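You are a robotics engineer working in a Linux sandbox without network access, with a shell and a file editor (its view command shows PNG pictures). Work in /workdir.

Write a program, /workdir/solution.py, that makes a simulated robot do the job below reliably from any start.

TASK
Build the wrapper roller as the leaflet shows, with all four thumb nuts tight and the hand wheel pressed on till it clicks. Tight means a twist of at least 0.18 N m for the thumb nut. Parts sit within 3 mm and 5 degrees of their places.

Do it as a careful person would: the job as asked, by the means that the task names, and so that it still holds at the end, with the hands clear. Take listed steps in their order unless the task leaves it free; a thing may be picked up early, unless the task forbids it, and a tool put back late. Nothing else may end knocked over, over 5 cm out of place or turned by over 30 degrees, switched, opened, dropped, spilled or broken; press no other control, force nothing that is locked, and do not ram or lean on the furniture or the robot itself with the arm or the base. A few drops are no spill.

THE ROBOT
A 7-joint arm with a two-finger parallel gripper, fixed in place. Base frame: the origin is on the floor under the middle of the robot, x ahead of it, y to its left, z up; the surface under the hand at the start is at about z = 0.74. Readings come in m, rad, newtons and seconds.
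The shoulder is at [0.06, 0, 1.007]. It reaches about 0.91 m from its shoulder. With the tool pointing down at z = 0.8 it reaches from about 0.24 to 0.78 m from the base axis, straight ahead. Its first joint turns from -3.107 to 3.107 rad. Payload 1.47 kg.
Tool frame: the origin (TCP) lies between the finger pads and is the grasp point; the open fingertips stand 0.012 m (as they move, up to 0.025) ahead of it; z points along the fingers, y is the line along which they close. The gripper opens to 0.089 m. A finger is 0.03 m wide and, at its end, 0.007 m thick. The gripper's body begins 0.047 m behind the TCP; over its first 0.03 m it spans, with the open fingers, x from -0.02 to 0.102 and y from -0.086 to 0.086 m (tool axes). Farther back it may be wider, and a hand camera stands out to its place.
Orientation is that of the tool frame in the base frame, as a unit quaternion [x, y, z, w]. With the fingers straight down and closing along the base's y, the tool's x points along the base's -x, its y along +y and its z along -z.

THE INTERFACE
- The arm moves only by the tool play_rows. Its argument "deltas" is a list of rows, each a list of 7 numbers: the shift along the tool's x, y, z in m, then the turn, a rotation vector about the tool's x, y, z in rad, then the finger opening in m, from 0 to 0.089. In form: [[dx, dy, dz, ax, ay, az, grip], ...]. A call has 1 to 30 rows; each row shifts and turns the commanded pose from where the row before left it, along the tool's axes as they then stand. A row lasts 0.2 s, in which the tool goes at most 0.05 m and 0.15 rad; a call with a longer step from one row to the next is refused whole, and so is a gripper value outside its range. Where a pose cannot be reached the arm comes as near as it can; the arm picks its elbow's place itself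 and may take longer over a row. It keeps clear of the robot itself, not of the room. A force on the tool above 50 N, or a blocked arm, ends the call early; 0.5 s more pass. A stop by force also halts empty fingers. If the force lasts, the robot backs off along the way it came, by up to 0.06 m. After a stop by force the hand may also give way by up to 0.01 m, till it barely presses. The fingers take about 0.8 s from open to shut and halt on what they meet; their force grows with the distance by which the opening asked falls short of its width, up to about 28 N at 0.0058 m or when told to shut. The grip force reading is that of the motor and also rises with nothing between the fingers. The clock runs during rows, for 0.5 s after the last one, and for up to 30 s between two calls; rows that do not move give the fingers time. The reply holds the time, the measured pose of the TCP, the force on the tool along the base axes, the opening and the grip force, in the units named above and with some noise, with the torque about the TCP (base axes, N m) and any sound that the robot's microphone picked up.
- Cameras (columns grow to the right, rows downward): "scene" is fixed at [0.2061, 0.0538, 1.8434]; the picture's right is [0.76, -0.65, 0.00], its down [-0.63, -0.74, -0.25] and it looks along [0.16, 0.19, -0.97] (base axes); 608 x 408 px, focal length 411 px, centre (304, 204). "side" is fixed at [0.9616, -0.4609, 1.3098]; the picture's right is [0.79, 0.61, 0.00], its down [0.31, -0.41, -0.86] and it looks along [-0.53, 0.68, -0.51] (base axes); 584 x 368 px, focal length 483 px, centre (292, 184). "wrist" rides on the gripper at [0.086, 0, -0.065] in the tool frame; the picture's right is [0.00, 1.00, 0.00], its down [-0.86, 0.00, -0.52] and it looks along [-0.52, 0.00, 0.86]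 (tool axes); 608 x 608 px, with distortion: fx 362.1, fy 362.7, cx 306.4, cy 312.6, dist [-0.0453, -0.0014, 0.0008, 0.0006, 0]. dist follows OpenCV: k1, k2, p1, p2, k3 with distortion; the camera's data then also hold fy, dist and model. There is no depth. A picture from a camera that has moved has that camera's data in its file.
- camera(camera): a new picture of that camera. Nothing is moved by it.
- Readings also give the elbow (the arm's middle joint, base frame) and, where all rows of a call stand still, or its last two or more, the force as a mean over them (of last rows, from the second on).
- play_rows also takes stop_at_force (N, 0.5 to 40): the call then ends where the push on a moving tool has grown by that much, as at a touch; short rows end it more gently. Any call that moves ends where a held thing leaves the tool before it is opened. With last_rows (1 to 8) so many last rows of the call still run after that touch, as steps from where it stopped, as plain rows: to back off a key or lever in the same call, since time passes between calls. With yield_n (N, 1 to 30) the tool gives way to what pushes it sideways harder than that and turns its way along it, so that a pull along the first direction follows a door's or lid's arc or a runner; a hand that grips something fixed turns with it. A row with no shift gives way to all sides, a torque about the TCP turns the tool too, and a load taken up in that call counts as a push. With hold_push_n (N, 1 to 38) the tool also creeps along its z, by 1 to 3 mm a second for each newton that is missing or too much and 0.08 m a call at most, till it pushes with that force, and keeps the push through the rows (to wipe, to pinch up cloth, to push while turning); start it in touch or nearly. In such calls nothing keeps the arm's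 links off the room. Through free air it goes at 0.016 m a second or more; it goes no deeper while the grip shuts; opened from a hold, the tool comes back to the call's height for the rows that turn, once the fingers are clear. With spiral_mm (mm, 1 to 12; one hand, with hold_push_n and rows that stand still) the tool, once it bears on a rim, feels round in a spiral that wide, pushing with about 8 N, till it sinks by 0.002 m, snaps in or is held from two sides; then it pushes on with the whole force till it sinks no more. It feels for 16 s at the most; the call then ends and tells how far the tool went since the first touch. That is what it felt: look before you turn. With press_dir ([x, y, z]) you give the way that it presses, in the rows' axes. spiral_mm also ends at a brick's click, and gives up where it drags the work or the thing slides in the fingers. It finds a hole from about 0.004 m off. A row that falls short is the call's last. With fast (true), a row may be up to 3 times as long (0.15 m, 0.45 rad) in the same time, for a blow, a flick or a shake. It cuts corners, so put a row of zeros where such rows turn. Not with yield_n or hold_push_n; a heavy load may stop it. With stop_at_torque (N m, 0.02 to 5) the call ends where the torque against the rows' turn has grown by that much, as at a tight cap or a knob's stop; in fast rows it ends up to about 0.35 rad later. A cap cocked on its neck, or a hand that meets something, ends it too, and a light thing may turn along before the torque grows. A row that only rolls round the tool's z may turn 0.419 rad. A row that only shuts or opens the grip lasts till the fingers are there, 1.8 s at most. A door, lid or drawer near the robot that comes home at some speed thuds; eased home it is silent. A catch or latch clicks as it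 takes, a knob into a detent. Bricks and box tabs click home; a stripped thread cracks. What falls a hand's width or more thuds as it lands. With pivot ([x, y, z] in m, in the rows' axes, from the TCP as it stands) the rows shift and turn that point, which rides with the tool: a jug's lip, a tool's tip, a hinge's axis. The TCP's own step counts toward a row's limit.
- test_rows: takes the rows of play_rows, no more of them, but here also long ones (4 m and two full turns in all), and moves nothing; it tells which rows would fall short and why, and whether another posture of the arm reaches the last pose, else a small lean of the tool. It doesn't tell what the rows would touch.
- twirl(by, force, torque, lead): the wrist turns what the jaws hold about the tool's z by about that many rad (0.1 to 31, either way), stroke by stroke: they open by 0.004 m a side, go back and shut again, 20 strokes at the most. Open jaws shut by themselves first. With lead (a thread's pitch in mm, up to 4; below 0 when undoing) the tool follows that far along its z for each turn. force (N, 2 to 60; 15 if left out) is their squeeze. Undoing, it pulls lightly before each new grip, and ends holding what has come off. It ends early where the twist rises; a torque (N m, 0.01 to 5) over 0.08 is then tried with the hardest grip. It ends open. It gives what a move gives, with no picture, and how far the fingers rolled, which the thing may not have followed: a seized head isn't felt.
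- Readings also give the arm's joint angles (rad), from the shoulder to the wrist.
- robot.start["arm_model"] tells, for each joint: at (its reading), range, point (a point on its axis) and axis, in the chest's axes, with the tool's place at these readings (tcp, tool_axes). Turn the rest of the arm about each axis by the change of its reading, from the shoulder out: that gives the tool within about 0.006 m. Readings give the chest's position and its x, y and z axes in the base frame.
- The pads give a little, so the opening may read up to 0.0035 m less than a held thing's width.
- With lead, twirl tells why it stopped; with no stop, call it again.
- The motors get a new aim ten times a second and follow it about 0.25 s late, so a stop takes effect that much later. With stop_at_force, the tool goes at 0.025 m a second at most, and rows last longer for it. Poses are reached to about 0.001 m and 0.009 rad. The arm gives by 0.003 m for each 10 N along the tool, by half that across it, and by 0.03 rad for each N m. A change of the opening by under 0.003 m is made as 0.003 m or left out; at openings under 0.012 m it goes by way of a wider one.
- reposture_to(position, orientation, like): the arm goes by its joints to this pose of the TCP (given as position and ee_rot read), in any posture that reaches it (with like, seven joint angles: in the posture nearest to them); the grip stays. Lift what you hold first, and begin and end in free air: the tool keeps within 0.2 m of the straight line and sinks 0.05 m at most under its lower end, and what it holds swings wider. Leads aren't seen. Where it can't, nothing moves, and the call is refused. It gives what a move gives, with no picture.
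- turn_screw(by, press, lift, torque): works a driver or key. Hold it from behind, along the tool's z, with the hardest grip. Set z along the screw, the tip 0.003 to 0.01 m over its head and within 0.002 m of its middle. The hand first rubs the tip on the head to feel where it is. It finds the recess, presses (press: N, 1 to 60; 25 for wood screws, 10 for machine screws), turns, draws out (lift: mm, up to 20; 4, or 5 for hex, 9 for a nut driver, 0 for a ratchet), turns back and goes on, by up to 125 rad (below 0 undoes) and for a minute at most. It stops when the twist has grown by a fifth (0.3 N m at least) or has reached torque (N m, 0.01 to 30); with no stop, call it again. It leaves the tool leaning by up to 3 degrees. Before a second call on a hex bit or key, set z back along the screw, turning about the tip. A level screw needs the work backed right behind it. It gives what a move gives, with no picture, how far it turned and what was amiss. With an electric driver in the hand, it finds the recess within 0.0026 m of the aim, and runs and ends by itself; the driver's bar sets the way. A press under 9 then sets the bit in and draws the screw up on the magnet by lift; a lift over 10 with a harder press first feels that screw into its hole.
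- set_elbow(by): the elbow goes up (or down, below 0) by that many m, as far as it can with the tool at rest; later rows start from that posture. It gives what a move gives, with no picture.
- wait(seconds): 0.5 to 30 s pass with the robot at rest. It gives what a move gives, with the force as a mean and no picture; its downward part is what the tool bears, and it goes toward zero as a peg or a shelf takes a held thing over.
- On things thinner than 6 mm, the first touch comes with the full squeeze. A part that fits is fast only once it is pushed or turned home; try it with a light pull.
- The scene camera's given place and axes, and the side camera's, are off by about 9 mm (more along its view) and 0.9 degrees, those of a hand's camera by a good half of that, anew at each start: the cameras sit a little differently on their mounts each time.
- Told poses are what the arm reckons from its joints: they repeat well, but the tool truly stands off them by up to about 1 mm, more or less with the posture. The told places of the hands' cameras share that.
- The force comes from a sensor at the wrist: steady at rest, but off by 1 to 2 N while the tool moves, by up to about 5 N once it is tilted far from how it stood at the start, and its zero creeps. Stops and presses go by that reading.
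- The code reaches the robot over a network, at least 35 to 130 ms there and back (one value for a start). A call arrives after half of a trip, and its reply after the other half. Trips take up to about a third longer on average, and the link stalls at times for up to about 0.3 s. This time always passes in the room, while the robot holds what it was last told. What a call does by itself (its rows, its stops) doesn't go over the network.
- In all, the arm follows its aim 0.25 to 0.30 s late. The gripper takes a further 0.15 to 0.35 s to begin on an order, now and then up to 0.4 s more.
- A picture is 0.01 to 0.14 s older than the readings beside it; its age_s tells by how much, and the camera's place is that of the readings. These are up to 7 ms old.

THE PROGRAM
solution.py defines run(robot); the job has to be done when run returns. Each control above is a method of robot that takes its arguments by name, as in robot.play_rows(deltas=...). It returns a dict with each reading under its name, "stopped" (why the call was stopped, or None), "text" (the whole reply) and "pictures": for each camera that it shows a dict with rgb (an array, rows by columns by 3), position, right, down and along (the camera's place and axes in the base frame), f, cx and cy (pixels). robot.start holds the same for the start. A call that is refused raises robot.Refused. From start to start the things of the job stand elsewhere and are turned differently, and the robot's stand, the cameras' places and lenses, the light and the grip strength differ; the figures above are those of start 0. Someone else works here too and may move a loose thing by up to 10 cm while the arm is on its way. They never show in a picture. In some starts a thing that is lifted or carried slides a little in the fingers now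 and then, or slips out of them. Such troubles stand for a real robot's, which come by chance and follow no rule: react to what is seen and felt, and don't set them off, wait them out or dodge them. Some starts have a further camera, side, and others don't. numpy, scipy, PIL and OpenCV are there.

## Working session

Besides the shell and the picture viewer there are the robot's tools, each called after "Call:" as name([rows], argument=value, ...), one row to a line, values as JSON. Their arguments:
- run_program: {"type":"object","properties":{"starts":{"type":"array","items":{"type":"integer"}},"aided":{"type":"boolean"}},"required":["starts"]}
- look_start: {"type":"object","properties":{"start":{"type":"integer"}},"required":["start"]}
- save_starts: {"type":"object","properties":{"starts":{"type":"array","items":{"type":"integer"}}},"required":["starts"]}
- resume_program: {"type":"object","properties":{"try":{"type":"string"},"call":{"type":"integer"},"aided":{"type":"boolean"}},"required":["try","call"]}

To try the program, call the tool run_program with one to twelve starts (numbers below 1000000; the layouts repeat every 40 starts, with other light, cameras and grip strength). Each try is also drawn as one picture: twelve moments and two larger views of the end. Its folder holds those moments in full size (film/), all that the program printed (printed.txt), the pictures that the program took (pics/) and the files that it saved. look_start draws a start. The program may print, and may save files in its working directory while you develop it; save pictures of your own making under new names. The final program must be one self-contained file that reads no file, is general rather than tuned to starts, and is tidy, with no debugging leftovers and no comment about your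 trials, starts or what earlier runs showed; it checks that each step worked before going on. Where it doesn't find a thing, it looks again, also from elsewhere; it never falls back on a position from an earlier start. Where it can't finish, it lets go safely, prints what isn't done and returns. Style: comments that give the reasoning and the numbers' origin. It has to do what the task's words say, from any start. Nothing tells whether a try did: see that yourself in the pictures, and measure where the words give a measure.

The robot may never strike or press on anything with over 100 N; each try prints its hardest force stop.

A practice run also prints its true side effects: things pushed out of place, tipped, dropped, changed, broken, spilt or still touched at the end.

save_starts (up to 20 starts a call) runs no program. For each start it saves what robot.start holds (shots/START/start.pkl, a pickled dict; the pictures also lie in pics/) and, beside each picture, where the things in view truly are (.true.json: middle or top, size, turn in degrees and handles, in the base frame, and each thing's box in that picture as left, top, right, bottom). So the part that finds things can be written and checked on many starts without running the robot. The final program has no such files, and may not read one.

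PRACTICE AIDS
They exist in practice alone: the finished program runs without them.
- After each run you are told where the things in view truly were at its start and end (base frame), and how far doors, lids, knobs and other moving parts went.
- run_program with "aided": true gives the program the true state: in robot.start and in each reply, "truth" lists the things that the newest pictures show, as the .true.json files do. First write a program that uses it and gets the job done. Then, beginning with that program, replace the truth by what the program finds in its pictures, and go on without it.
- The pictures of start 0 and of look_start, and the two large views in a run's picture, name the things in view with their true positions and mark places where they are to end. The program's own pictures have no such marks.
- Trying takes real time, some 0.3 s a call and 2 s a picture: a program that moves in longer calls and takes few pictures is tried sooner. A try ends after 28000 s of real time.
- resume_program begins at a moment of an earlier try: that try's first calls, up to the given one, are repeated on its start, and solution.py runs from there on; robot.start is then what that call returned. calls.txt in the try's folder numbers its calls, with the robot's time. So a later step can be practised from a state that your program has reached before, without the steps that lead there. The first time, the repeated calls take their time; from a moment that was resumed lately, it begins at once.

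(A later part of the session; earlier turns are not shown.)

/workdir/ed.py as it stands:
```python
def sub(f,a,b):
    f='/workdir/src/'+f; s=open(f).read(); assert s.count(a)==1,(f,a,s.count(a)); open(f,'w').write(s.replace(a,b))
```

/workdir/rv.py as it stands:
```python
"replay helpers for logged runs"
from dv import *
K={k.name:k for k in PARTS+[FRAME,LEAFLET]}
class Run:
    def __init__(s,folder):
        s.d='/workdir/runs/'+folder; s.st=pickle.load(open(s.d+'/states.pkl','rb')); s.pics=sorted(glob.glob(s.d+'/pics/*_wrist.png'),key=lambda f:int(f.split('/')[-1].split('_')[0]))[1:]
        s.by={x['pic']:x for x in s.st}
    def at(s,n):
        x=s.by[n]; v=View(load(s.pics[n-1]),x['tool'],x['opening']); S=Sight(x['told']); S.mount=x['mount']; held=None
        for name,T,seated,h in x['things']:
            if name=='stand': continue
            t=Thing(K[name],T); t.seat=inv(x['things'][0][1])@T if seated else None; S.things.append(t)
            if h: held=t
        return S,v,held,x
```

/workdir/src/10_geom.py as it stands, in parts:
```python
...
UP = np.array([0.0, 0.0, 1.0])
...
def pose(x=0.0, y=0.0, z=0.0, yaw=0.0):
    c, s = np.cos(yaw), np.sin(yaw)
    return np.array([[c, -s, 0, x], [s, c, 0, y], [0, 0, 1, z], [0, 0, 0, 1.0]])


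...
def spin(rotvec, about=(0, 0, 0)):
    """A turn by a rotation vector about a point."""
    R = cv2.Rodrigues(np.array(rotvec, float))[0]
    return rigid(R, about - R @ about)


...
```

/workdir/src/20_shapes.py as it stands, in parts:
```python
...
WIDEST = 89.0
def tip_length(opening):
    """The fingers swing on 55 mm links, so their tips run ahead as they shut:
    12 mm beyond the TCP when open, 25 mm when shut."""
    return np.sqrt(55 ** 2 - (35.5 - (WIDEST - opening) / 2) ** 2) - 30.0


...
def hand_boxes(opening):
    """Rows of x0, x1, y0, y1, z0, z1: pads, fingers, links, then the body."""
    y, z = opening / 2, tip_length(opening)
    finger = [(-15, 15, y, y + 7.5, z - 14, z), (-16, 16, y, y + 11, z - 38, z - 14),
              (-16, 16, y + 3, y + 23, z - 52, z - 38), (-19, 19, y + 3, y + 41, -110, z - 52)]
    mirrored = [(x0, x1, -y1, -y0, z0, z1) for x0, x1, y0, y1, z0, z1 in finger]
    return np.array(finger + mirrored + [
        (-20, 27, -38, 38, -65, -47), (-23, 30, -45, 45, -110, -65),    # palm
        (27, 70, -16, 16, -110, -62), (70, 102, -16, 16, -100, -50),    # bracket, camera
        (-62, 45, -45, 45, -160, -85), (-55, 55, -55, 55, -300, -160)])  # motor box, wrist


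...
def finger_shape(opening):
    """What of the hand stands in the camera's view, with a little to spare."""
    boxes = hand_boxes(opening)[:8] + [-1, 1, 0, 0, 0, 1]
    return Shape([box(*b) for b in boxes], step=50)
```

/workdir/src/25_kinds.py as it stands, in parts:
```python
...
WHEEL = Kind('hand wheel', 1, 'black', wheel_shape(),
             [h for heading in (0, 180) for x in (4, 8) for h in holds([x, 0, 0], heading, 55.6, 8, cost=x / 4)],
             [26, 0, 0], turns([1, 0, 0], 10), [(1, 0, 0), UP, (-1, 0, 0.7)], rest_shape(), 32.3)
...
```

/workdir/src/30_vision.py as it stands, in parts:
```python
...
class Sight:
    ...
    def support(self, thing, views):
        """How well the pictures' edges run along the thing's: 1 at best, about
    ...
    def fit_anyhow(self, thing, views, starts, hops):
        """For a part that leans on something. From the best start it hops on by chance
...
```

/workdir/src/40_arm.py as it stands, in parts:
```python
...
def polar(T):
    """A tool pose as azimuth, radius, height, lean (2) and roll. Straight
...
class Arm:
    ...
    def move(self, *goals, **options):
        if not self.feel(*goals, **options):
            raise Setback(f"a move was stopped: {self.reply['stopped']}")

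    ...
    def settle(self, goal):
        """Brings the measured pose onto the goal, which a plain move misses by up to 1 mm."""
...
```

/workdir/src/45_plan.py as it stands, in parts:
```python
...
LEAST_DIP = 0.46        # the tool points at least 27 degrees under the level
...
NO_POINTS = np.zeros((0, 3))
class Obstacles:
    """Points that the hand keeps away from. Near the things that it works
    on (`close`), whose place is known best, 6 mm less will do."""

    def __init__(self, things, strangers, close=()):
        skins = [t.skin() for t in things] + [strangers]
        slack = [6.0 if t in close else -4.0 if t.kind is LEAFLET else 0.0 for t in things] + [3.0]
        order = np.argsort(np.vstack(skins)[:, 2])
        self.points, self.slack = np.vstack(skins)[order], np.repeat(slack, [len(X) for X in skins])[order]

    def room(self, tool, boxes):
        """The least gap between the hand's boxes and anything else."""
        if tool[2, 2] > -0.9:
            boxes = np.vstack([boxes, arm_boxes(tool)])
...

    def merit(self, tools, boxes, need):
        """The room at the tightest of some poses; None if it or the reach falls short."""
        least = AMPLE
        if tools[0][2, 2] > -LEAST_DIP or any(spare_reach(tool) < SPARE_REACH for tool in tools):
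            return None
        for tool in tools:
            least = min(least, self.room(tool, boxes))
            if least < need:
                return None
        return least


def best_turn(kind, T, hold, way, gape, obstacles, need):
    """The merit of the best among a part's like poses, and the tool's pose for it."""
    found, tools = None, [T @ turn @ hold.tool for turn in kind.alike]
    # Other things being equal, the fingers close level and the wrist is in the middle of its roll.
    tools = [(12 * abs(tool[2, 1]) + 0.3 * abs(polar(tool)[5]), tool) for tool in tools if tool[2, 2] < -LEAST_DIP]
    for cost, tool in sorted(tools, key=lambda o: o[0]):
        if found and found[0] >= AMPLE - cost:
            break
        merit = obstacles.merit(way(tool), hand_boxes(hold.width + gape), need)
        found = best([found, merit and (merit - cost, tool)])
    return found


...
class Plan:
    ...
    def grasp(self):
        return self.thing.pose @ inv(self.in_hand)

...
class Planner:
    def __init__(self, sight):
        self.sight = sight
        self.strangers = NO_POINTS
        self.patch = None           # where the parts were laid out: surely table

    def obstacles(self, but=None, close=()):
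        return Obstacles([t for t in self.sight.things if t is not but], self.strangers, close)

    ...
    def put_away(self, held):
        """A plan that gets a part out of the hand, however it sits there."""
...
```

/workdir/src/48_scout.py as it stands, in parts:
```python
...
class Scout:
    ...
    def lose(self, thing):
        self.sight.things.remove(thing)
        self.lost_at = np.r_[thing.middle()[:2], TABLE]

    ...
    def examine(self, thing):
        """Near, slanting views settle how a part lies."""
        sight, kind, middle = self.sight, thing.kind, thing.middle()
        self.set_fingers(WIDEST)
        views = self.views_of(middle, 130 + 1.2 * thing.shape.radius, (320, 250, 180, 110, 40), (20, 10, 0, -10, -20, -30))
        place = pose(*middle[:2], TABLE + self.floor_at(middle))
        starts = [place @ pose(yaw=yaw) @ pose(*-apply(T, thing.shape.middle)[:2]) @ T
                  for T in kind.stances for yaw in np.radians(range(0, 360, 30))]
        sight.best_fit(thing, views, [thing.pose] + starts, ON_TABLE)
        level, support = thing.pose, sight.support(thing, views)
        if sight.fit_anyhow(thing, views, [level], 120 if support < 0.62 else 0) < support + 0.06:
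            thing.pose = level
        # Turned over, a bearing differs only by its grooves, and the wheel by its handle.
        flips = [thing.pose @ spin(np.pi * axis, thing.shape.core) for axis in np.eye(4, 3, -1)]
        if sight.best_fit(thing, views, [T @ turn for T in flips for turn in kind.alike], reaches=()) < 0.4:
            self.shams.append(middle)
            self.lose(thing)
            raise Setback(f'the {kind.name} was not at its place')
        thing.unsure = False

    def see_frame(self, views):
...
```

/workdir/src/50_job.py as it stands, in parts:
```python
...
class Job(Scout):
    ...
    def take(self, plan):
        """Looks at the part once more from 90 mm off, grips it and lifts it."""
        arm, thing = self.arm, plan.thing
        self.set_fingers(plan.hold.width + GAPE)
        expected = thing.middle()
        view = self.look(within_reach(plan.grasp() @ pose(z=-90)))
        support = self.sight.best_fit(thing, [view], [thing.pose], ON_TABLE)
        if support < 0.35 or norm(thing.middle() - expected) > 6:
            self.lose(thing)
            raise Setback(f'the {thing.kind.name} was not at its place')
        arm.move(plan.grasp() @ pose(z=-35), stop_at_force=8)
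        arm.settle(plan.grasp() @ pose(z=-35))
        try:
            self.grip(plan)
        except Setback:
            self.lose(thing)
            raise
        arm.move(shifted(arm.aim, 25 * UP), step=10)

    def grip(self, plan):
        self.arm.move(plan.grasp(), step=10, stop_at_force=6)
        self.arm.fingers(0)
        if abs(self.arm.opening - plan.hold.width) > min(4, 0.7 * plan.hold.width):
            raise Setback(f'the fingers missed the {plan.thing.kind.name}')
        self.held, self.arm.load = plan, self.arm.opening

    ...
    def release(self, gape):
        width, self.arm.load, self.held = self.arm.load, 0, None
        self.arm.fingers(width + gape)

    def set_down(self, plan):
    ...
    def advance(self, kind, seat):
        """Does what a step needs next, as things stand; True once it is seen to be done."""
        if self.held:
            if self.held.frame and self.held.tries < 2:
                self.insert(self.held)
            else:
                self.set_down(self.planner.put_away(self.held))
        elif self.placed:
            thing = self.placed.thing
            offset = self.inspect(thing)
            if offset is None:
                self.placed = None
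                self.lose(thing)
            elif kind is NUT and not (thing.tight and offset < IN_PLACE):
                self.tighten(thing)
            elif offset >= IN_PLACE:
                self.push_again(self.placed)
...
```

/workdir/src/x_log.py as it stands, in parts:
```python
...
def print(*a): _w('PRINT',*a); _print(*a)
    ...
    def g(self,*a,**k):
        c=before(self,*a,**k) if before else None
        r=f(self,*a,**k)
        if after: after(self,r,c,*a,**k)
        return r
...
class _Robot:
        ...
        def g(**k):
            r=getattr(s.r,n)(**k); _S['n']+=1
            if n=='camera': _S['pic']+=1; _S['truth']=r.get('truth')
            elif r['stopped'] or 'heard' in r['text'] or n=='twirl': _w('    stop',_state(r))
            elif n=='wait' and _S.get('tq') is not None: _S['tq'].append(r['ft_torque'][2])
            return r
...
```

View /workdir/v/a.png

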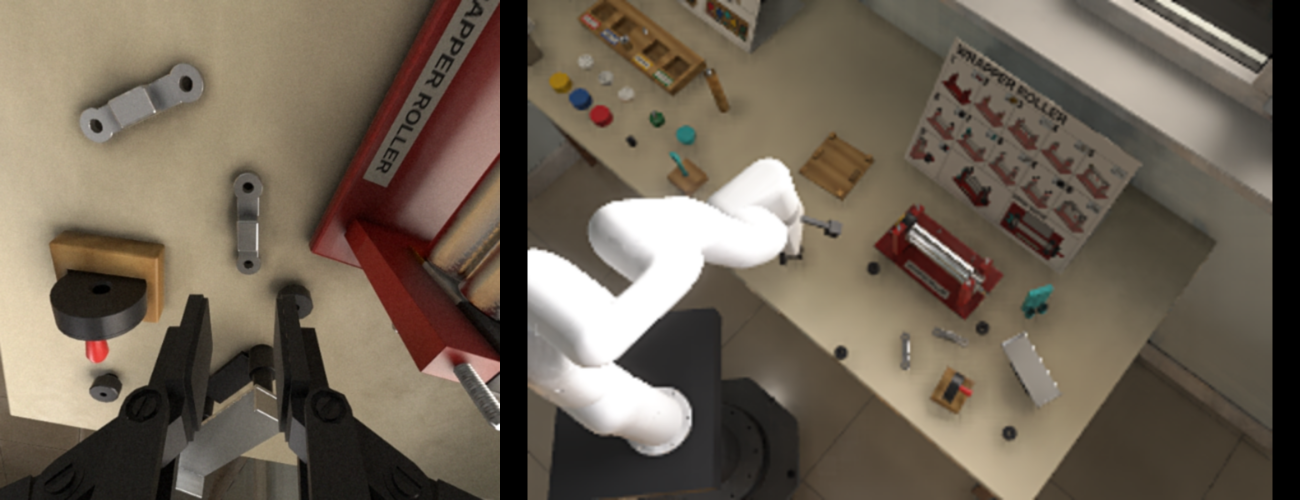

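```bash
cd /workdir; export OMP_NUM_THREADS=1 OPENBLAS_NUM_THREADS=1; python3 - <<'EOF'
from ed import sub
sub('20_shapes.py','''    """Rows of x0, x1, y0, y1, z0, z1: pads, fingers, links, then the body."""
    y, z = opening / 2, tip_length(opening)
    finger = [(-15, 15, y, y + 7.5, z - 14, z), (-16, 16, y, y + 11, z - 38, z - 14),
              (-16, 16, y + 3, y + 23, z - 52, z - 38), (-19, 19, y + 3, y + 41, -110, z - 52)]
''','''    """Rows of x0, x1, y0, y1, z0, z1: pads, fingers, links, then the body. The outer
    links are bent; they stand out 86 mm when open and still 60 mm when shut."""
    y, z = opening / 2, tip_length(opening)
    finger = [(-15, 15, y, y + 7.5, z - 14, z), (-16, 16, y, y + 11, z - 38, z - 14),
              (-16, 16, y + 3, y + 23, z - 52, z - 38), (-19, 19, y + 3, y + 41, z - 59, z - 52),
              (-19, 19, y + 3, 60 + 26 * opening / WIDEST, -110, z - 59)]
''')
sub('20_shapes.py','hand_boxes(opening)[:8]','hand_boxes(opening)[:10]')
sub('45_plan.py','''    on (`close`), whose place is known best, 6 mm less will do."""

    def __init__(self, things, strangers, close=()):
''','''    on (`close`), whose place is known best, 6 mm less will do. `failures` are
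    poses of the tool at which something went wrong."""

    def __init__(self, things, strangers, failures, close):
        self.failures = failures
''')
sub('45_plan.py','''    def merit(self, tools''','''    def doubt(self, tool):
        """A cost for each failure within 8 mm and 12 degrees."""
        return 8 * sum((abs(tool - T) < [0.2, 0.2, 0.2, 8]).all() for T in self.failures)

    def merit(self, tools''')
sub('45_plan.py','''    tools = [(12 * abs(tool[2, 1]) + 0.3 * abs(polar(tool)[5]), tool) for tool in tools if tool[2, 2] < -LEAST_DIP]
''','''    tools = [(12 * abs(tool[2, 1]) + 0.3 * abs(polar(tool)[5]) + obstacles.doubt(tool), tool)
             for tool in tools if tool[2, 2] < -LEAST_DIP]
''')
sub('45_plan.py','''        self.strangers = NO_POINTS
''','''        self.strangers, self.failures = NO_POINTS, []
''')
sub('45_plan.py','self.strangers, close)','self.strangers, self.failures, close)')
sub('50_job.py','''        arm.move(plan.grasp() @ pose(z=-35), stop_at_force=8)
        arm.settle(plan.grasp() @ pose(z=-35))
        try:
            self.grip(plan)
        except Setback:
            self.lose(thing)
''','''        try:
            arm.move(plan.grasp() @ pose(z=-35), stop_at_force=8)
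            arm.settle(plan.grasp() @ pose(z=-35))
            self.grip(plan)
        except Setback:
            self.planner.failures.append(plan.grasp())
            self.lose(thing)
''')
sub('50_job.py','''            else:
                self.set_down(self.planner.put_away(self.held))
''','''            else:
                self.planner.failures.append(self.held.release())
                self.set_down(self.planner.put_away(self.held))
''')
sub('48_scout.py','''        thing.unsure = False
''','''        if not kind.stand:
            # Of the poses that look the same, the one in a listed stance is what the planner knows.
            ups = np.array(kind.stances)[:, 2, :3]
            thing.pose = max((thing.pose @ turn for turn in kind.alike), key=lambda T: (ups @ T[2, :3]).max().round(2))
        thing.unsure = False
''')
EOF
cat > t15.py <<'EOF'
from rv import *
for run,a,b in (('029_start53',311,313),('028_start46',325,329),('029_start54',199,203)):
    r=Run(run); got=[r.at(n) for n in range(a,b+1)]; S=got[-1][0]; V=[g[1] for g in got]; t=next(t for t in S.things if t.kind is WHEEL)
    s=S.fit_anyhow(t,V,[t.pose],40); T0=t.pose; print(run,'%.2f'%s,t.pose[2,:3].round(2))
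    for ax in (np.zeros(3),UP):
        o=[]
        for turn in WHEEL.alike[::2]: t.pose=T0@spin(np.pi*ax)@turn; o.append(S.support(t,V))
        print(np.round(o,2))
EOF
python t15.py & python t6.py 1 3 5 7 9 11 13 15 17 19 0 2 4 6 8 10 12 14 16 18 > v/o2 2>&1; wait; cat v/o2 | sed 's/ [a-z]*:\.//g; s/ [a-z]*:D[0-9]*\/\(4\|6\|0\|8\|12\)\b//g' | cut -c1-200 | tr '\n' ';'
```

```text
029_start53 0.57 [0.   0.39 0.92]
[0.57 0.56 0.55 0.52 0.52 0.53 0.53 0.51 0.53 0.52 0.54 0.53 0.53 0.55 0.5  0.55 0.51 0.54]
[0.52 0.55 0.54 0.53 0.6  0.59 0.61 0.61 0.64 0.61 0.56 0.57 0.56 0.59 0.55 0.58 0.57 0.51]
028_start46 0.53 [-0.01  0.24 -0.97]
[0.53 0.52 0.52 0.5  0.5  0.5  0.49 0.52 0.49 0.51 0.51 0.5  0.5  0.52 0.53 0.51 0.54 0.51]
[0.56 0.55 0.55 0.56 0.54 0.51 0.5  0.52 0.53 0.53 0.53 0.52 0.53 0.53 0.57 0.62 0.58 0.57]
029_start54 0.79 [-0.84  0.13  0.52]
[0.79 0.74 0.74 0.73 0.75 0.74 0.74 0.75 0.76 0.75 0.75 0.74 0.73 0.73 0.72 0.72 0.72 0.72]
[0.6  0.59 0.59 0.58 0.58 0.6  0.59 0.6  0.6  0.61 0.61 0.59 0.59 0.6  0.61 0.59 0.59 0.58]
1 22s bra:R22/6.;3 20s;5 19s;7 14s;9 23s;11 20s;13 23s gea:R32/12D1/0;15 14s gea:R38/20D1/0;17 28s fee:R37/20D3/12;19 17s;0 18s whi:D24/28;2 26s;4 14s;6 17s;8 15s;10 16s whi:R26/12.;12 13s;14 20s bra:R18/0.;16 15s;18 24s;
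```

```bash
cd /workdir && ls && wc -l src/*.py && cat mk.sh && ls tries 2>/dev/null | tail -5
```

```text
__pycache__
base.py
cal.pkl
ds.py
dv.py
ed.py
ev.py
geo.py
lg.sh
lst.py
m_frame.py
m_parts.py
mfit.py
mk.sh
mont.py
pf.pkl
pf2.pkl
pics
rl.sh
runs
rv.py
shots
solution.py
src
st.py
start0
t.py
t10.py
t11.py
t12.py
t13.py
t14.py
t15.py
t2.py
t3.py
t4.py
t5.py
t6.py
t7.py
t8.py
t9.py
v
    76 src/10_geom.py
   173 src/20_shapes.py
   265 src/25_kinds.py
   361 src/30_vision.py
   200 src/40_arm.py
   260 src/45_plan.py
   250 src/48_scout.py
   277 src/50_job.py
    79 src/x_arm0.py
    31 src/x_common.py
    39 src/x_data.py
    39 src/x_drop.py
    14 src/x_exp.py
    71 src/x_log.py
    10 src/x_mech.py
  2145 total
#!/bin/bash
cd /workdir; cat src/[0-9]*.py "$@" > solution.py; python3 -m py_compile solution.py && wc -l solution.py
```

```bash
cd /workdir && cat src/10_geom.py src/20_shapes.py src/25_kinds.py
```

```text
import contextlib
import copy
import functools
import itertools

import cv2
import numpy as np
from scipy.spatial import cKDTree
from scipy.spatial.transform import Rotation


# --------------------------------------------------------------------------
# Poses: 4 x 4 matrices, lengths in mm, angles in rad
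# --------------------------------------------------------------------------

UP = np.array([0.0, 0.0, 1.0])
inv = np.linalg.inv
norm = np.linalg.norm


def pose(x=0.0, y=0.0, z=0.0, yaw=0.0):
    c, s = np.cos(yaw), np.sin(yaw)
    return np.array([[c, -s, 0, x], [s, c, 0, y], [0, 0, 1, z], [0, 0, 0, 1.0]])


def rigid(rotation, position=(0, 0, 0)):
    T = np.eye(4)
    T[:3, :3], T[:3, 3] = rotation, position
    return T


def spin(rotvec, about=(0, 0, 0)):
    """A turn by a rotation vector about a point."""
    R = cv2.Rodrigues(np.array(rotvec, float))[0]
    return rigid(R, about - R @ about)


def twist(v):
    return rigid(cv2.Rodrigues(np.array(v[3:], float))[0], v[:3])


def shifted(T, d):
    return rigid(T[:3, :3], T[:3, 3] + d)


def apply(T, X):
    return np.asarray(X, float) @ T[:3, :3].T + T[:3, 3]


def rotvec(R):
    return Rotation.from_matrix(R[:3, :3]).as_rotvec()


def yaw_of(T):
    return np.arctan2(T[1, 0], T[0, 0])


def wrap(angle):
    return (angle + np.pi) % (2 * np.pi) - np.pi


def downward(position, heading, tilt=0.0):
    """The tool pointing down, its camera looking toward `heading`; a tilt
    above 0 swings the fingers that way too."""
    h = np.array([np.cos(heading), np.sin(heading), 0])
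    return rigid(np.c_[-h, np.cross(UP, h), -UP], position) @ spin([0, -tilt, 0])


def between(A, B, share):
    T = A @ spin(rotvec(inv(A) @ B) * share)
    return rigid(T[:3, :3], A[:3, 3] + share * (B[:3, 3] - A[:3, 3]))


def best(options):
    """Of pairs of merit and choice, the best that has a merit; else None."""
    return max((o for o in options if o and o[0] is not None), key=lambda o: o[0], default=None)


# --------------------------------------------------------------------------
# Shapes: bundles of convex prisms, with points along their edges and skin
# --------------------------------------------------------------------------

AXES = {'z': [0, 1, 2], 'x': [2, 0, 1]}


def steps(low, high, step):
    return np.linspace(low, high, int(np.ceil((high - low) / step)) + 1)


def circle(u, v, radius, corners=20):
    angles = np.arange(corners) * 2 * np.pi / corners
    return np.c_[u + radius * np.cos(angles), v + radius * np.sin(angles)]


class Prism:
    """A convex, anticlockwise polygon in (x, y), drawn out along z; or one in
    (y, z), drawn out along x. Each edge is two ends and its faces' normals."""

    def __init__(self, polygon, low, high, axis='z'):
        def lifted(flat, level):
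            return np.c_[flat, np.full(len(flat), level)][:, AXES[axis]]

        polygon = np.array(polygon, float)
        foot, top, up = lifted(polygon, low), lifted(polygon, high), UP[AXES[axis]]
        sides = np.cross(np.roll(foot, -1, 0) - foot, up)
        sides /= norm(sides, axis=1)[:, None]
        ups = np.tile(up, (len(foot), 1))
        self.corners = np.vstack([foot, top])
        self.normals = np.vstack([sides, up, -up])
        self.offsets = np.r_[(sides * foot).sum(1), high, -low]
        self.edges = np.vstack([np.stack([foot, np.roll(foot, -1, 0), sides, -ups], 1),
                                np.stack([top, np.roll(top, -1, 0), sides, ups], 1),
                                np.stack([foot, top, sides, np.roll(sides, 1, 0)], 1)])

    def depth(self, X):
        """How far inside the points lie."""
        return (self.offsets - X @ self.normals.T).min(1)

    def skin(self, step):
        """Points on the surface: a grid, its outer layer pulled onto the faces."""
        spans = [steps(a, b, step) for a, b in zip(self.corners.min(0), self.corners.max(0))]
        X = np.stack(np.meshgrid(*spans), -1).reshape(-1, 3)
        X = X[abs(self.depth(X)) < 0.6 * step]
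        face = (self.offsets - X @ self.normals.T).argmin(1)
        X = X + self.normals[face] * self.depth(X)[:, None]
        return X[self.depth(X) > -0.2]


def box(x0, x1, y0, y1, z0, z1):
    (x0, x1), (y0, y1) = sorted([x0, x1]), sorted([y0, y1])
    return Prism([(x0, y0), (x1, y0), (x1, y1), (x0, y1)], z0, z1)


def rod(u, v, radius, low, high, axis='z', corners=20):
    return Prism(circle(u, v, radius, corners), low, high, axis)


def patch(points):
    """The smallest convex area of the table's plane that holds the points."""
    return Prism(cv2.convexHull(np.float32(points)[:, None, :2].copy())[:, 0], -1e4, 1e4)


def mark(points, normal=UP):
    """A line on a face, such as the rim of a hole or a printed line."""
    points = np.array(points, float)
    normals = np.tile(normal, (len(points) - 1, 1))
    return np.stack([points[:-1], points[1:], normals, normals], 1)


def hole(u, v, radius, level, axis='z', side=1):
    rim = np.c_[circle(u, v, radius, 12), np.full(12, level)][:, AXES[axis]]
    return mark([*rim, rim[0]], side * UP[AXES[axis]])


class Shape:
    """`grooves` only take away the edges that they cut through."""

    def __init__(self, prisms, marks=(), step=1.5, grooves=()):
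        self.prisms = prisms
        self.corners = np.vstack([p.corners for p in prisms])
        self.middle = (self.corners.min(0) + self.corners.max(0)) / 2
        self.core = prisms[0].corners.mean(0)
        self.radius = norm(self.corners - self.middle, axis=1).max()
        a, b, n1, n2 = np.vstack([p.edges for p in prisms] + list(marks)).transpose(1, 0, 2)
        lengths = norm(b - a, axis=1)
        counts = np.maximum(1, np.round(lengths / step)).astype(int)
        i = np.repeat(np.arange(len(a)), counts)
        shares = np.concatenate([(np.arange(n) + 0.5) / n for n in counts])
        X, n1, n2 = a[i] + (b - a)[i] * shares[:, None], n1[i], n2[i]
        # A bend under 40 degrees belongs to a round face and shows only as its outline.
        bend = (n1 * n2).sum(1)
        sharp = (bend < 0.75) | (bend > 0.999)
        # Where two prisms join flush, no edge shows.
        left, right, ahead = (self.holds(X + 0.3 * d) for d in (n1 - n2, n2 - n1, n1 + n2))
        real = ~((left ^ right) & ~ahead & (bend < 0.75))
        for groove in grooves:
            real &= groove.depth(X) < 0.3
        self.points, self.n1, self.n2, self.sharp = X[real], n1[real], n2[real], sharp[real]
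        self.spans = ((b - a) / counts[:, None])[i][real]
        self.skin = np.vstack([p.skin(2 * step) for p in prisms])
        self.centre = self.skin.mean(0)     # near enough to its centre of mass

    def holds(self, X):
        return np.any([p.depth(X) > 0 for p in self.prisms], 0)

    def hides(self, X, eye):
        """Which points are hidden from the eye by this shape."""
        rays = (eye - X) / norm(eye - X, axis=1)[:, None]
        near = norm(np.cross(self.middle - X, rays), axis=1) < self.radius
        hidden = np.zeros(len(X), bool)
        if near.any():
            X, rays = X[near], rays[near]
            for p in self.prisms:
                slope = rays @ p.normals.T
                slope[abs(slope) < 1e-9] = 1e-9
                meet = (p.offsets - 0.15 - X @ p.normals.T) / slope
                enters, leaves = np.where(slope < 0, meet, 0).max(1), np.where(slope > 0, meet, 1e9).min(1)
                hidden[near] |= (enters.clip(0) < leaves) & (enters < norm(eye - X, axis=1))
        return hidden

    def outline(self, eye):
        """The edge points that an eye sees, as indices."""
        one, other = (((eye - self.points) * n).sum(1) > 0 for n in (self.n1, self.n2))
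        i = np.flatnonzero(np.where(self.sharp, one | other, one ^ other))
        return i[~self.hides(self.points[i], eye)]


# --------------------------------------------------------------------------
# The hand, in tool axes
# --------------------------------------------------------------------------

WIDEST = 89.0


def tip_length(opening):
    """The fingers swing on 55 mm links, so their tips run ahead as they shut:
    12 mm beyond the TCP when open, 25 mm when shut."""
    return np.sqrt(55 ** 2 - (35.5 - (WIDEST - opening) / 2) ** 2) - 30.0


@functools.lru_cache
def hand_boxes(opening):
    """Rows of x0, x1, y0, y1, z0, z1: pads, fingers, links, then the body. The outer
    links are bent; they stand out 86 mm when open and still 60 mm when shut."""
    y, z = opening / 2, tip_length(opening)
    finger = [(-15, 15, y, y + 7.5, z - 14, z), (-16, 16, y, y + 11, z - 38, z - 14),
              (-16, 16, y + 3, y + 23, z - 52, z - 38), (-19, 19, y + 3, y + 41, z - 59, z - 52),
              (-19, 19, y + 3, 60 + 26 * opening / WIDEST, -110, z - 59)]
    mirrored = [(x0, x1, -y1, -y0, z0, z1) for x0, x1, y0, y1, z0, z1 in finger]
    return np.array(finger + mirrored + [
        (-20, 27, -38, 38, -65, -47), (-23, 30, -45, 45, -110, -65),    # palm
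        (27, 70, -16, 16, -110, -62), (70, 102, -16, 16, -100, -50),    # bracket, camera
        (-62, 45, -45, 45, -160, -85), (-55, 55, -55, 55, -300, -160)])  # motor box, wrist


# All that the fingers sweep as they open and shut.
SWEEP = np.vstack([hand_boxes(WIDEST), [-16, 16, -45, 45, -47, 25]])


def floor_gap(tool, boxes):
    """The height of the boxes' lowest corner over z = 0."""
    return tool[2, 3] + np.minimum(boxes[:, 0::2] * tool[2, :3], boxes[:, 1::2] * tool[2, :3]).sum(1).min()


@functools.lru_cache
def finger_shape(opening):
    """What of the hand stands in the camera's view, with a little to spare."""
    boxes = hand_boxes(opening)[:10] + [-1, 1, 0, 0, 0, 1]
    return Shape([box(*b) for b in boxes], step=50)


# --------------------------------------------------------------------------
# The parts. Sizes were measured in pictures and by the fingers' opening.
# The first prism of each shape has the colour that the part is known by.
# --------------------------------------------------------------------------

TABLE = 740.0
BOTH = (-1, 1)
GROOVE = 5.2


def frame_shape():
    """Origin on the table between the towers, x to the hand wheel's end."""
    prisms = [box(-131.1, 111.1, -54.1, 71.3, 0, 14)]
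    for x in (-85, 85):
        prisms.append(box(x - 7, x + 7, -12.5, 12.5, 14, 40))
        for s in BOTH:
            prisms += [box(x - 7, x + 7, 12.5 * s, 40 * s, 14, 118), rod(x, 28 * s, 3, 118, 138, corners=12)]
    for s in BOTH:
        prisms += [rod(45 * s, 52.6, 3, 14, 34, corners=12), rod(-120, 14 * s, 3, 14, 34, corners=12)]
    return Shape(prisms, step=2.5)


def bearing_shape(height, shafts):
    """Only the grooves for the shafts, at heights 0 or `height`, tell its top from its bottom."""
    prisms = [box(-7.45, 7.45, -11.9, 11.9, 0, height)]
    prisms += [box(7.45 * s, 10.3 * s, -15.8, 15.8, 0, height) for s in BOTH]
    marks = []
    for z, s in itertools.product(shafts, BOTH):
        rim = mark([(10.3 * s, *p) for p in np.tile(circle(0, z, GROOVE, 32), (2, 1))[:33]], [s, 0, 0])
        marks += [rim[abs(rim[:, :2, 2].mean(1) - height / 2) < height / 2],
                  mark([(x, GROOVE * s, z) for x in (-10.3, 10.3)], UP if z else -UP)]
    return Shape(prisms, marks, 1.0, [rod(0, z, GROOVE, -11, 11, 'x') for z in shafts])


def roller_shape(shaft_end):
    """Origin on the axis, in the middle of the barrel."""
    return Shape([rod(0, 0, 14.5, -105, -97, 'x', 24), rod(0, 0, 14.7, -73, 73, 'x', 32),
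                  rod(0, 0, 4.2, -97, shaft_end, 'x')], step=2.0)


def guard_shape():
    """Origin between the sleeves; the hollow side faces x."""
    sleeves = [rod(0, 14 * s, 8.9, 0, 24) for s in BOTH]
    return Shape([box(9.3, 20.3, -22.8, 22.8, 0, 99)] + sleeves, [hole(0, 14 * s, 4.3, 24) for s in BOTH])


def yoke_shape():
    prisms = [box(-6.5, 6.5, -11, 11, 8, 19.6), box(-6.8, 6.8, -28, 28, 0, 8)]
    prisms += [rod(0, 28 * s, 8.9, 0, 8) for s in BOTH]
    return Shape(prisms, [hole(0, 28 * s, 3.5, 8) for s in BOTH], 1.0)


def nut_shape():
    return Shape([rod(0, 0, 12.9, 6.4, 17.5, corners=24), rod(0, 0, 6.9, 0, 6.4)], [hole(0, 0, 3.1, 18)], 1.0)


def feed_table_shape():
    prisms = [box(-66, 66, -25.7, 25.7, 55, 58), box(-35.5, 35.5, -15.4, 15.4, 0, 4.6)]
    for s in BOTH:
        prisms += [box(63.3 * s, 66 * s, -25.7, 25.7, 58, 74),
                   rod(45 * s, 0, 11.8, 0, 24), rod(45 * s, 0, 7.9, 24, 55)]
    return Shape(prisms, step=2.0)


def wheel_shape():
    """Origin in the middle of the disc; the handle points along x."""
    return Shape([rod(0, 0, 28, -9.5, 9.5, 'x', 32), rod(0, 17, 5.7, 9.5, 37, 'x')], [hole(0, 0, 6.9, -9.5, 'x', -1)])


def leaflet_shape():
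    """An easel, 420 x 320 mm, that leans back by 30 degrees; its panels' grid shows it."""
    slope, facing = np.array([0, 0.5, 0.866]), np.array([0, -0.866, 0.5])
    lines = [[(-201, v), (201, v)] for v in (14, 101, 188)] + [[(u, 101), (u, 220)] for u in (-40, 121)]
    lines += [[(u, 14), (u, 220)] for u in (-201, -120, 41, 201)]
    marks = [mark([v * slope + [u, 0, 0] for u, v in line], facing) for line in lines]

    def sheet(u0, u1, v0, v1, proud):
        front = [v * slope[1:] + proud * facing[1:] for v in (v1, v0)]
        return Prism([v * slope[1:] - 2 * facing[1:] for v in (v0, v1)] + front, u0, u1, 'x')

    return Shape([sheet(47, 174, 18, 83, 0.1), sheet(-210, 210, 4, 320, 0)], marks, 4.0)


def cradle_shape():
    """A roller's half of the wooden cradle, in the roller's axes."""
    chocks = [box(39 * a, 51 * a, 14 * b, 25 * b, -15, -4) for a in BOTH for b in BOTH]
    return Shape([box(-54, 54, -30, 30, -21, -15)] + chocks)


def rest_shape():
    """The block that the hand wheel stands in, in the wheel's axes."""
    walls = [box(10.5 * s, 30 * s, -35, 35, -32, -14) for s in BOTH]
    return Shape(walls + [box(-10.5, 10.5, 25 * s, 35 * s, -32, -14) for s in BOTH])


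class Hold:
    """A way to hold a part: `tool` is the tool's pose in the part's axes,
    `point` the place in the tool's axes where the pads close on it."""

    def __init__(self, tool, point, width, cost):
        self.tool, self.point, self.width, self.cost = tool, point, width, cost


def holds(point, heading, width, bite, ahead=0.0, cost=0.0, leans=(0, 6, 12, 20, 28, 36, 45)):
    """The pads close on `point` from two sides `width` apart, and their tips reach
    `bite` beyond it. The point sits `ahead` of their middle, toward the camera."""
    grip = np.array([ahead, 0, tip_length(width) - bite])
    return [Hold(downward(point, np.radians(heading), np.radians(lean)) @ pose(*-grip), grip, width,
                 cost + 0.12 * abs(lean)) for lean in sorted({s * lean for lean in leans for s in BOTH})]


def pinch(points):
    """The hold with fingertips at z = 0 that close along y on these points, if it is a sound one."""
    sides = points[0, 1], points[-1, 1]
    width = sides[1] - sides[0]
    # The pads are 30 mm wide and about 22 mm long.
    touches = [points[(abs(points[:, 1] - y) < 0.8) & (points[:, 2] > -22)] for y in sides]
    bite = min(np.minimum(15 - abs(Q[:, 0]), -Q[:, 2]).max(initial=0) for Q in touches)
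    if bite < 4 or not 5 < width < 76 or points[:, 2].min() < -60:
        return None
    one, other = (Q.mean(0) for Q in touches)
    tcp = np.array([0, np.mean(sides), -tip_length(width)])
    return Hold(pose(*tcp), (one + other) / 2 - tcp, width, 12 - min(bite, 10) + norm((one - other)[::2]))


def pinches(shape, up):
    """Holds for a part that lies anyhow, worked out from its shape: the pads close
    along one of its axes that lies about level, deep and near its centre of mass."""
    found, offsets = [], np.linspace(-1, 1, 11) * min(shape.radius / 2, 25)
    for across in [axis for axis in np.vstack([np.eye(3), -np.eye(3)]) if abs(axis @ up) < 0.45]:
        x, skin = np.cross(up, across) / norm(np.cross(up, across)), shape.skin[np.argsort(shape.skin @ across)]
        for lean in steps(-60, 60, 7.5):
            axes = rigid(np.c_[x, across, np.cross(x, across)], shape.centre) @ spin([0, np.radians(lean), 0])
            local = apply(inv(axes), skin)
            for aside, tips in itertools.product(offsets, offsets):
                P = local - [aside, 0, tips]
                P = P[(abs(P[:, 0]) < 16) & (P[:, 2] < 0.5)]
                # A finger fits into a gap of 25 mm, so what it parts can be held on its own.
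                pieces = np.split(P, 1 + np.flatnonzero(np.diff(P[:, 1]) > 25)) if len(P) else []
                for hold in filter(None, map(pinch, pieces)):
                    hold.tool = axes @ pose(aside, 0, tips) @ hold.tool
                    hold.cost += 0.15 * norm(apply(hold.tool, hold.point) - shape.centre) + 0.06 * abs(lean)
                    found.append(hold)
    return sorted(found, key=lambda h: h.cost)


def turns(axis, step):
    """Turns about an axis, every `step` degrees, after which a part serves just as well."""
    return [spin(np.radians(d) * np.array(axis)) for d in range(0, 360, step)]


ONE_WAY, BOTH_WAYS = turns(UP, 360), turns(UP, 180)


def lying(shape, up):
    """The shape's pose on a level top, with its own direction `up` upward."""
    axis = np.cross(up, UP) + [0, 1e-9, 0]
    T = spin(axis / norm(axis) * np.arccos(up[2] / norm(up)))
    return shifted(T, -apply(T, shape.corners)[:, 2].min() * UP)


class Kind:
    """`stance` is the shape's pose over the table as it is laid out; `stances` are
    those in which it can lie on the bare table, the handiest first. It goes to its
    seat in a straight line from `entry`, given in the frame's axes. It is let go
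    `early` mm before the seat, or up to `slack` more where the hand is stopped."""

    def __init__(self, name, count, colour, shape, holds=(), entry=None, alike=ONE_WAY, ups=(UP,),
                 stand=None, height=0, early=0, slack=2.5):
        self.name, self.count, self.colour, self.shape = name, count, colour, shape
        self.holds, self.entry = sorted(holds, key=lambda h: h.cost), np.array(entry, float)
        self.alike, self.stand, self.stance = alike, stand, pose(z=height)
        self.early, self.slack = early, slack
        self.stances = [lying(shape, up) for up in ups]
        # The turn about the vertical after which it looks the same.
        self.period = 2 * np.pi / sum(S[2, 2] > 0.9999 for S in alike)


def bearing(name, colour, height, shafts, tips, ahead, entry, slack):
    """Held across the flanges, as deep as the pads go: their tips are `tips` over its foot.
    So it is let go in the slot before the hand meets the posts or the roller below, and
    slides the rest. A leaning tool takes it higher up; across the ends it is only moved."""
    bite = (height - tips) / 2
    ways = (holds([0, 0, tips + bite], 90, 20.8, bite, ahead) + holds([0, 0, height - 3], 90, 20.8, 7, ahead, 4)
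            + holds([0, 0, height - 3], 0, 31.6, 7, cost=6))
    alike, ups = BOTH_WAYS, [UP, (1, 0, 0), (0, 1, 0), -UP]
    if len(shafts) == 2:
        alike, ups = alike + [spin([np.pi, 0, 0], height / 2 * UP) @ S for S in alike], ups[:3]
    return Kind(name + ' bearing', 2, colour, bearing_shape(height, shafts), ways, entry * UP, alike, ups,
                early=8, slack=slack)


def roller(name, colour, shaft_end, entry):
    ways = [h for x in (0, -30, 30) for heading in (0, 180)
            for h in holds([x, 0, 0], heading, 29.6, 9, cost=abs(x) / 5, leans=(0, 6, 12, 20))]
    return Kind(name + ' roller', 1, colour, roller_shape(shaft_end), ways, entry * UP,
                turns([1, 0, 0], 4), stand=cradle_shape(), height=21, slack=5)


FRAME = Kind('frame', 1, 'red', frame_shape())
PLATE = FRAME.shape.prisms[0]
LEAFLET = Kind('leaflet', 1, 'red', leaflet_shape())
# Each entry starts 6 mm clear of the posts, studs, pins or gears that the part meets.
# The brass bearing sits so deep that the palm, which is off centre, must pass between the studs.
BRASS = bearing('brass', 'yellow', 18, [18], tips=4, ahead=4, entry=84, slack=17)
# The others must get past the top of the roller below, 13.7 mm over their seat, where a flange can catch.
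WHITE = bearing('white', 'white', 31, [0, 31], tips=9, ahead=0, entry=66, slack=3.5)
BLACK = bearing('black', 'black', 28, [0], tips=8, ahead=0, entry=35, slack=3.5)
DRIVE = roller('drive', 'blue', 120, 71)
UPPER = roller('upper', 'yellow', 98, 40)
GUARD = Kind('gear guard', 1, 'teal', guard_shape(),
             [h for heading in (0, 180) for h in holds([10, 0, 87], heading, 46, 10)]
             + [h for heading in (90, 270) for h in holds([14.8, 0, 87], heading, 11, 10, cost=4)], 95 * UP,
             ups=[UP, (-1, 0, 0), (1, 0, -0.25), (0, 1, 0), (0, -1, 0), -UP])
YOKE = Kind('yoke', 2, 'grey', yoke_shape(),
            holds([0, 0, 12], 90, 14, 8) + holds([0, 0, 17], 90, 14, 7, cost=4) + holds([0, 0, 16], 0, 22, 6, cost=6),
            26 * UP, BOTH_WAYS, [UP, (1, 0, -0.1), -UP])
NUT = Kind('thumb nut', 4, 'black', nut_shape(), holds([0, 0, 13], 0, 26, 6), 12 * UP,
           turns(UP, 15), [UP, (1, 0, 0), (1, 0, 1), -UP])
FEED = Kind('feed table', 1, 'grey', feed_table_shape(),
            holds([0, 0, 56.5], 0, 52, 5.5) + holds([30, 0, 56.5], 0, 52, 5.5, cost=3)
            + holds([64.6, 0, 72], 90, 2.7, 6, cost=6) + holds([64.6, 0, 72], 270, 2.7, 6, cost=6),
            26 * UP, BOTH_WAYS, [UP, (0, 1, 0.18), (1, 0, 0.16), -UP])
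WHEEL = Kind('hand wheel', 1, 'black', wheel_shape(),
             [h for heading in (0, 180) for x in (4, 8) for h in holds([x, 0, 0], heading, 55.6, 8, cost=x / 4)],
             [26, 0, 0], turns([1, 0, 0], 10), [(1, 0, 0), UP, (-1, 0, 0.7)], rest_shape(), 32.3)
PARTS = [DRIVE, UPPER, FEED, GUARD, WHEEL, YOKE, BRASS, WHITE, BLACK, NUT]

# The leaflet's steps, with each seat in the frame's axes. A nut's seat is
# where its thread begins; 6 turns of 1 mm bring it down onto the yoke.
TOWERS = (-85, 85)
NUT_DOWN = 126.0
STEPS = ([(BRASS, pose(x, 0, 40)) for x in TOWERS] + [(DRIVE, pose(z=57))]
         + [(WHITE, pose(x, 0, 58)) for x in TOWERS] + [(UPPER, pose(z=88))]
         + [(BLACK, pose(x, 0, 89)) for x in TOWERS] + [(GUARD, pose(-120, 0, 14))]
         + [(YOKE, pose(x, 0, 118)) for x in TOWERS]
         + [(NUT, pose(x, 28 * s, NUT_DOWN + 6)) for x in TOWERS for s in BOTH]
         + [(FEED, pose(0, 52.6, 14)), (WHEEL, pose(112, 0, 57))])


class Thing:
    """Something in the room. `seat` is its pose in the frame once it is built in."""

    def __init__(self, kind, T):
        self.kind, self.shape, self.pose = kind, kind.shape, T
        self.seat = self.stand = None
        self.unsure = self.tight = False
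        self.relays = 0

    def middle(self):
        return apply(self.pose, self.shape.middle)

    def skin(self):
        return apply(self.pose, self.shape.skin)

    def upright(self):
        """Whether its usual holds serve. The round parts, which come on stands, may slope by 60 degrees."""
        return max((self.pose @ turn)[2, 2] for turn in self.kind.alike) > (0.5 if self.kind.stand else 0.97)

    def overlaps(self, other):
        if norm(self.middle() - other.middle()) > self.shape.radius + other.shape.radius:
            return False
        return np.mean(other.shape.holds(apply(inv(other.pose), self.skin()))) > 0.05
```

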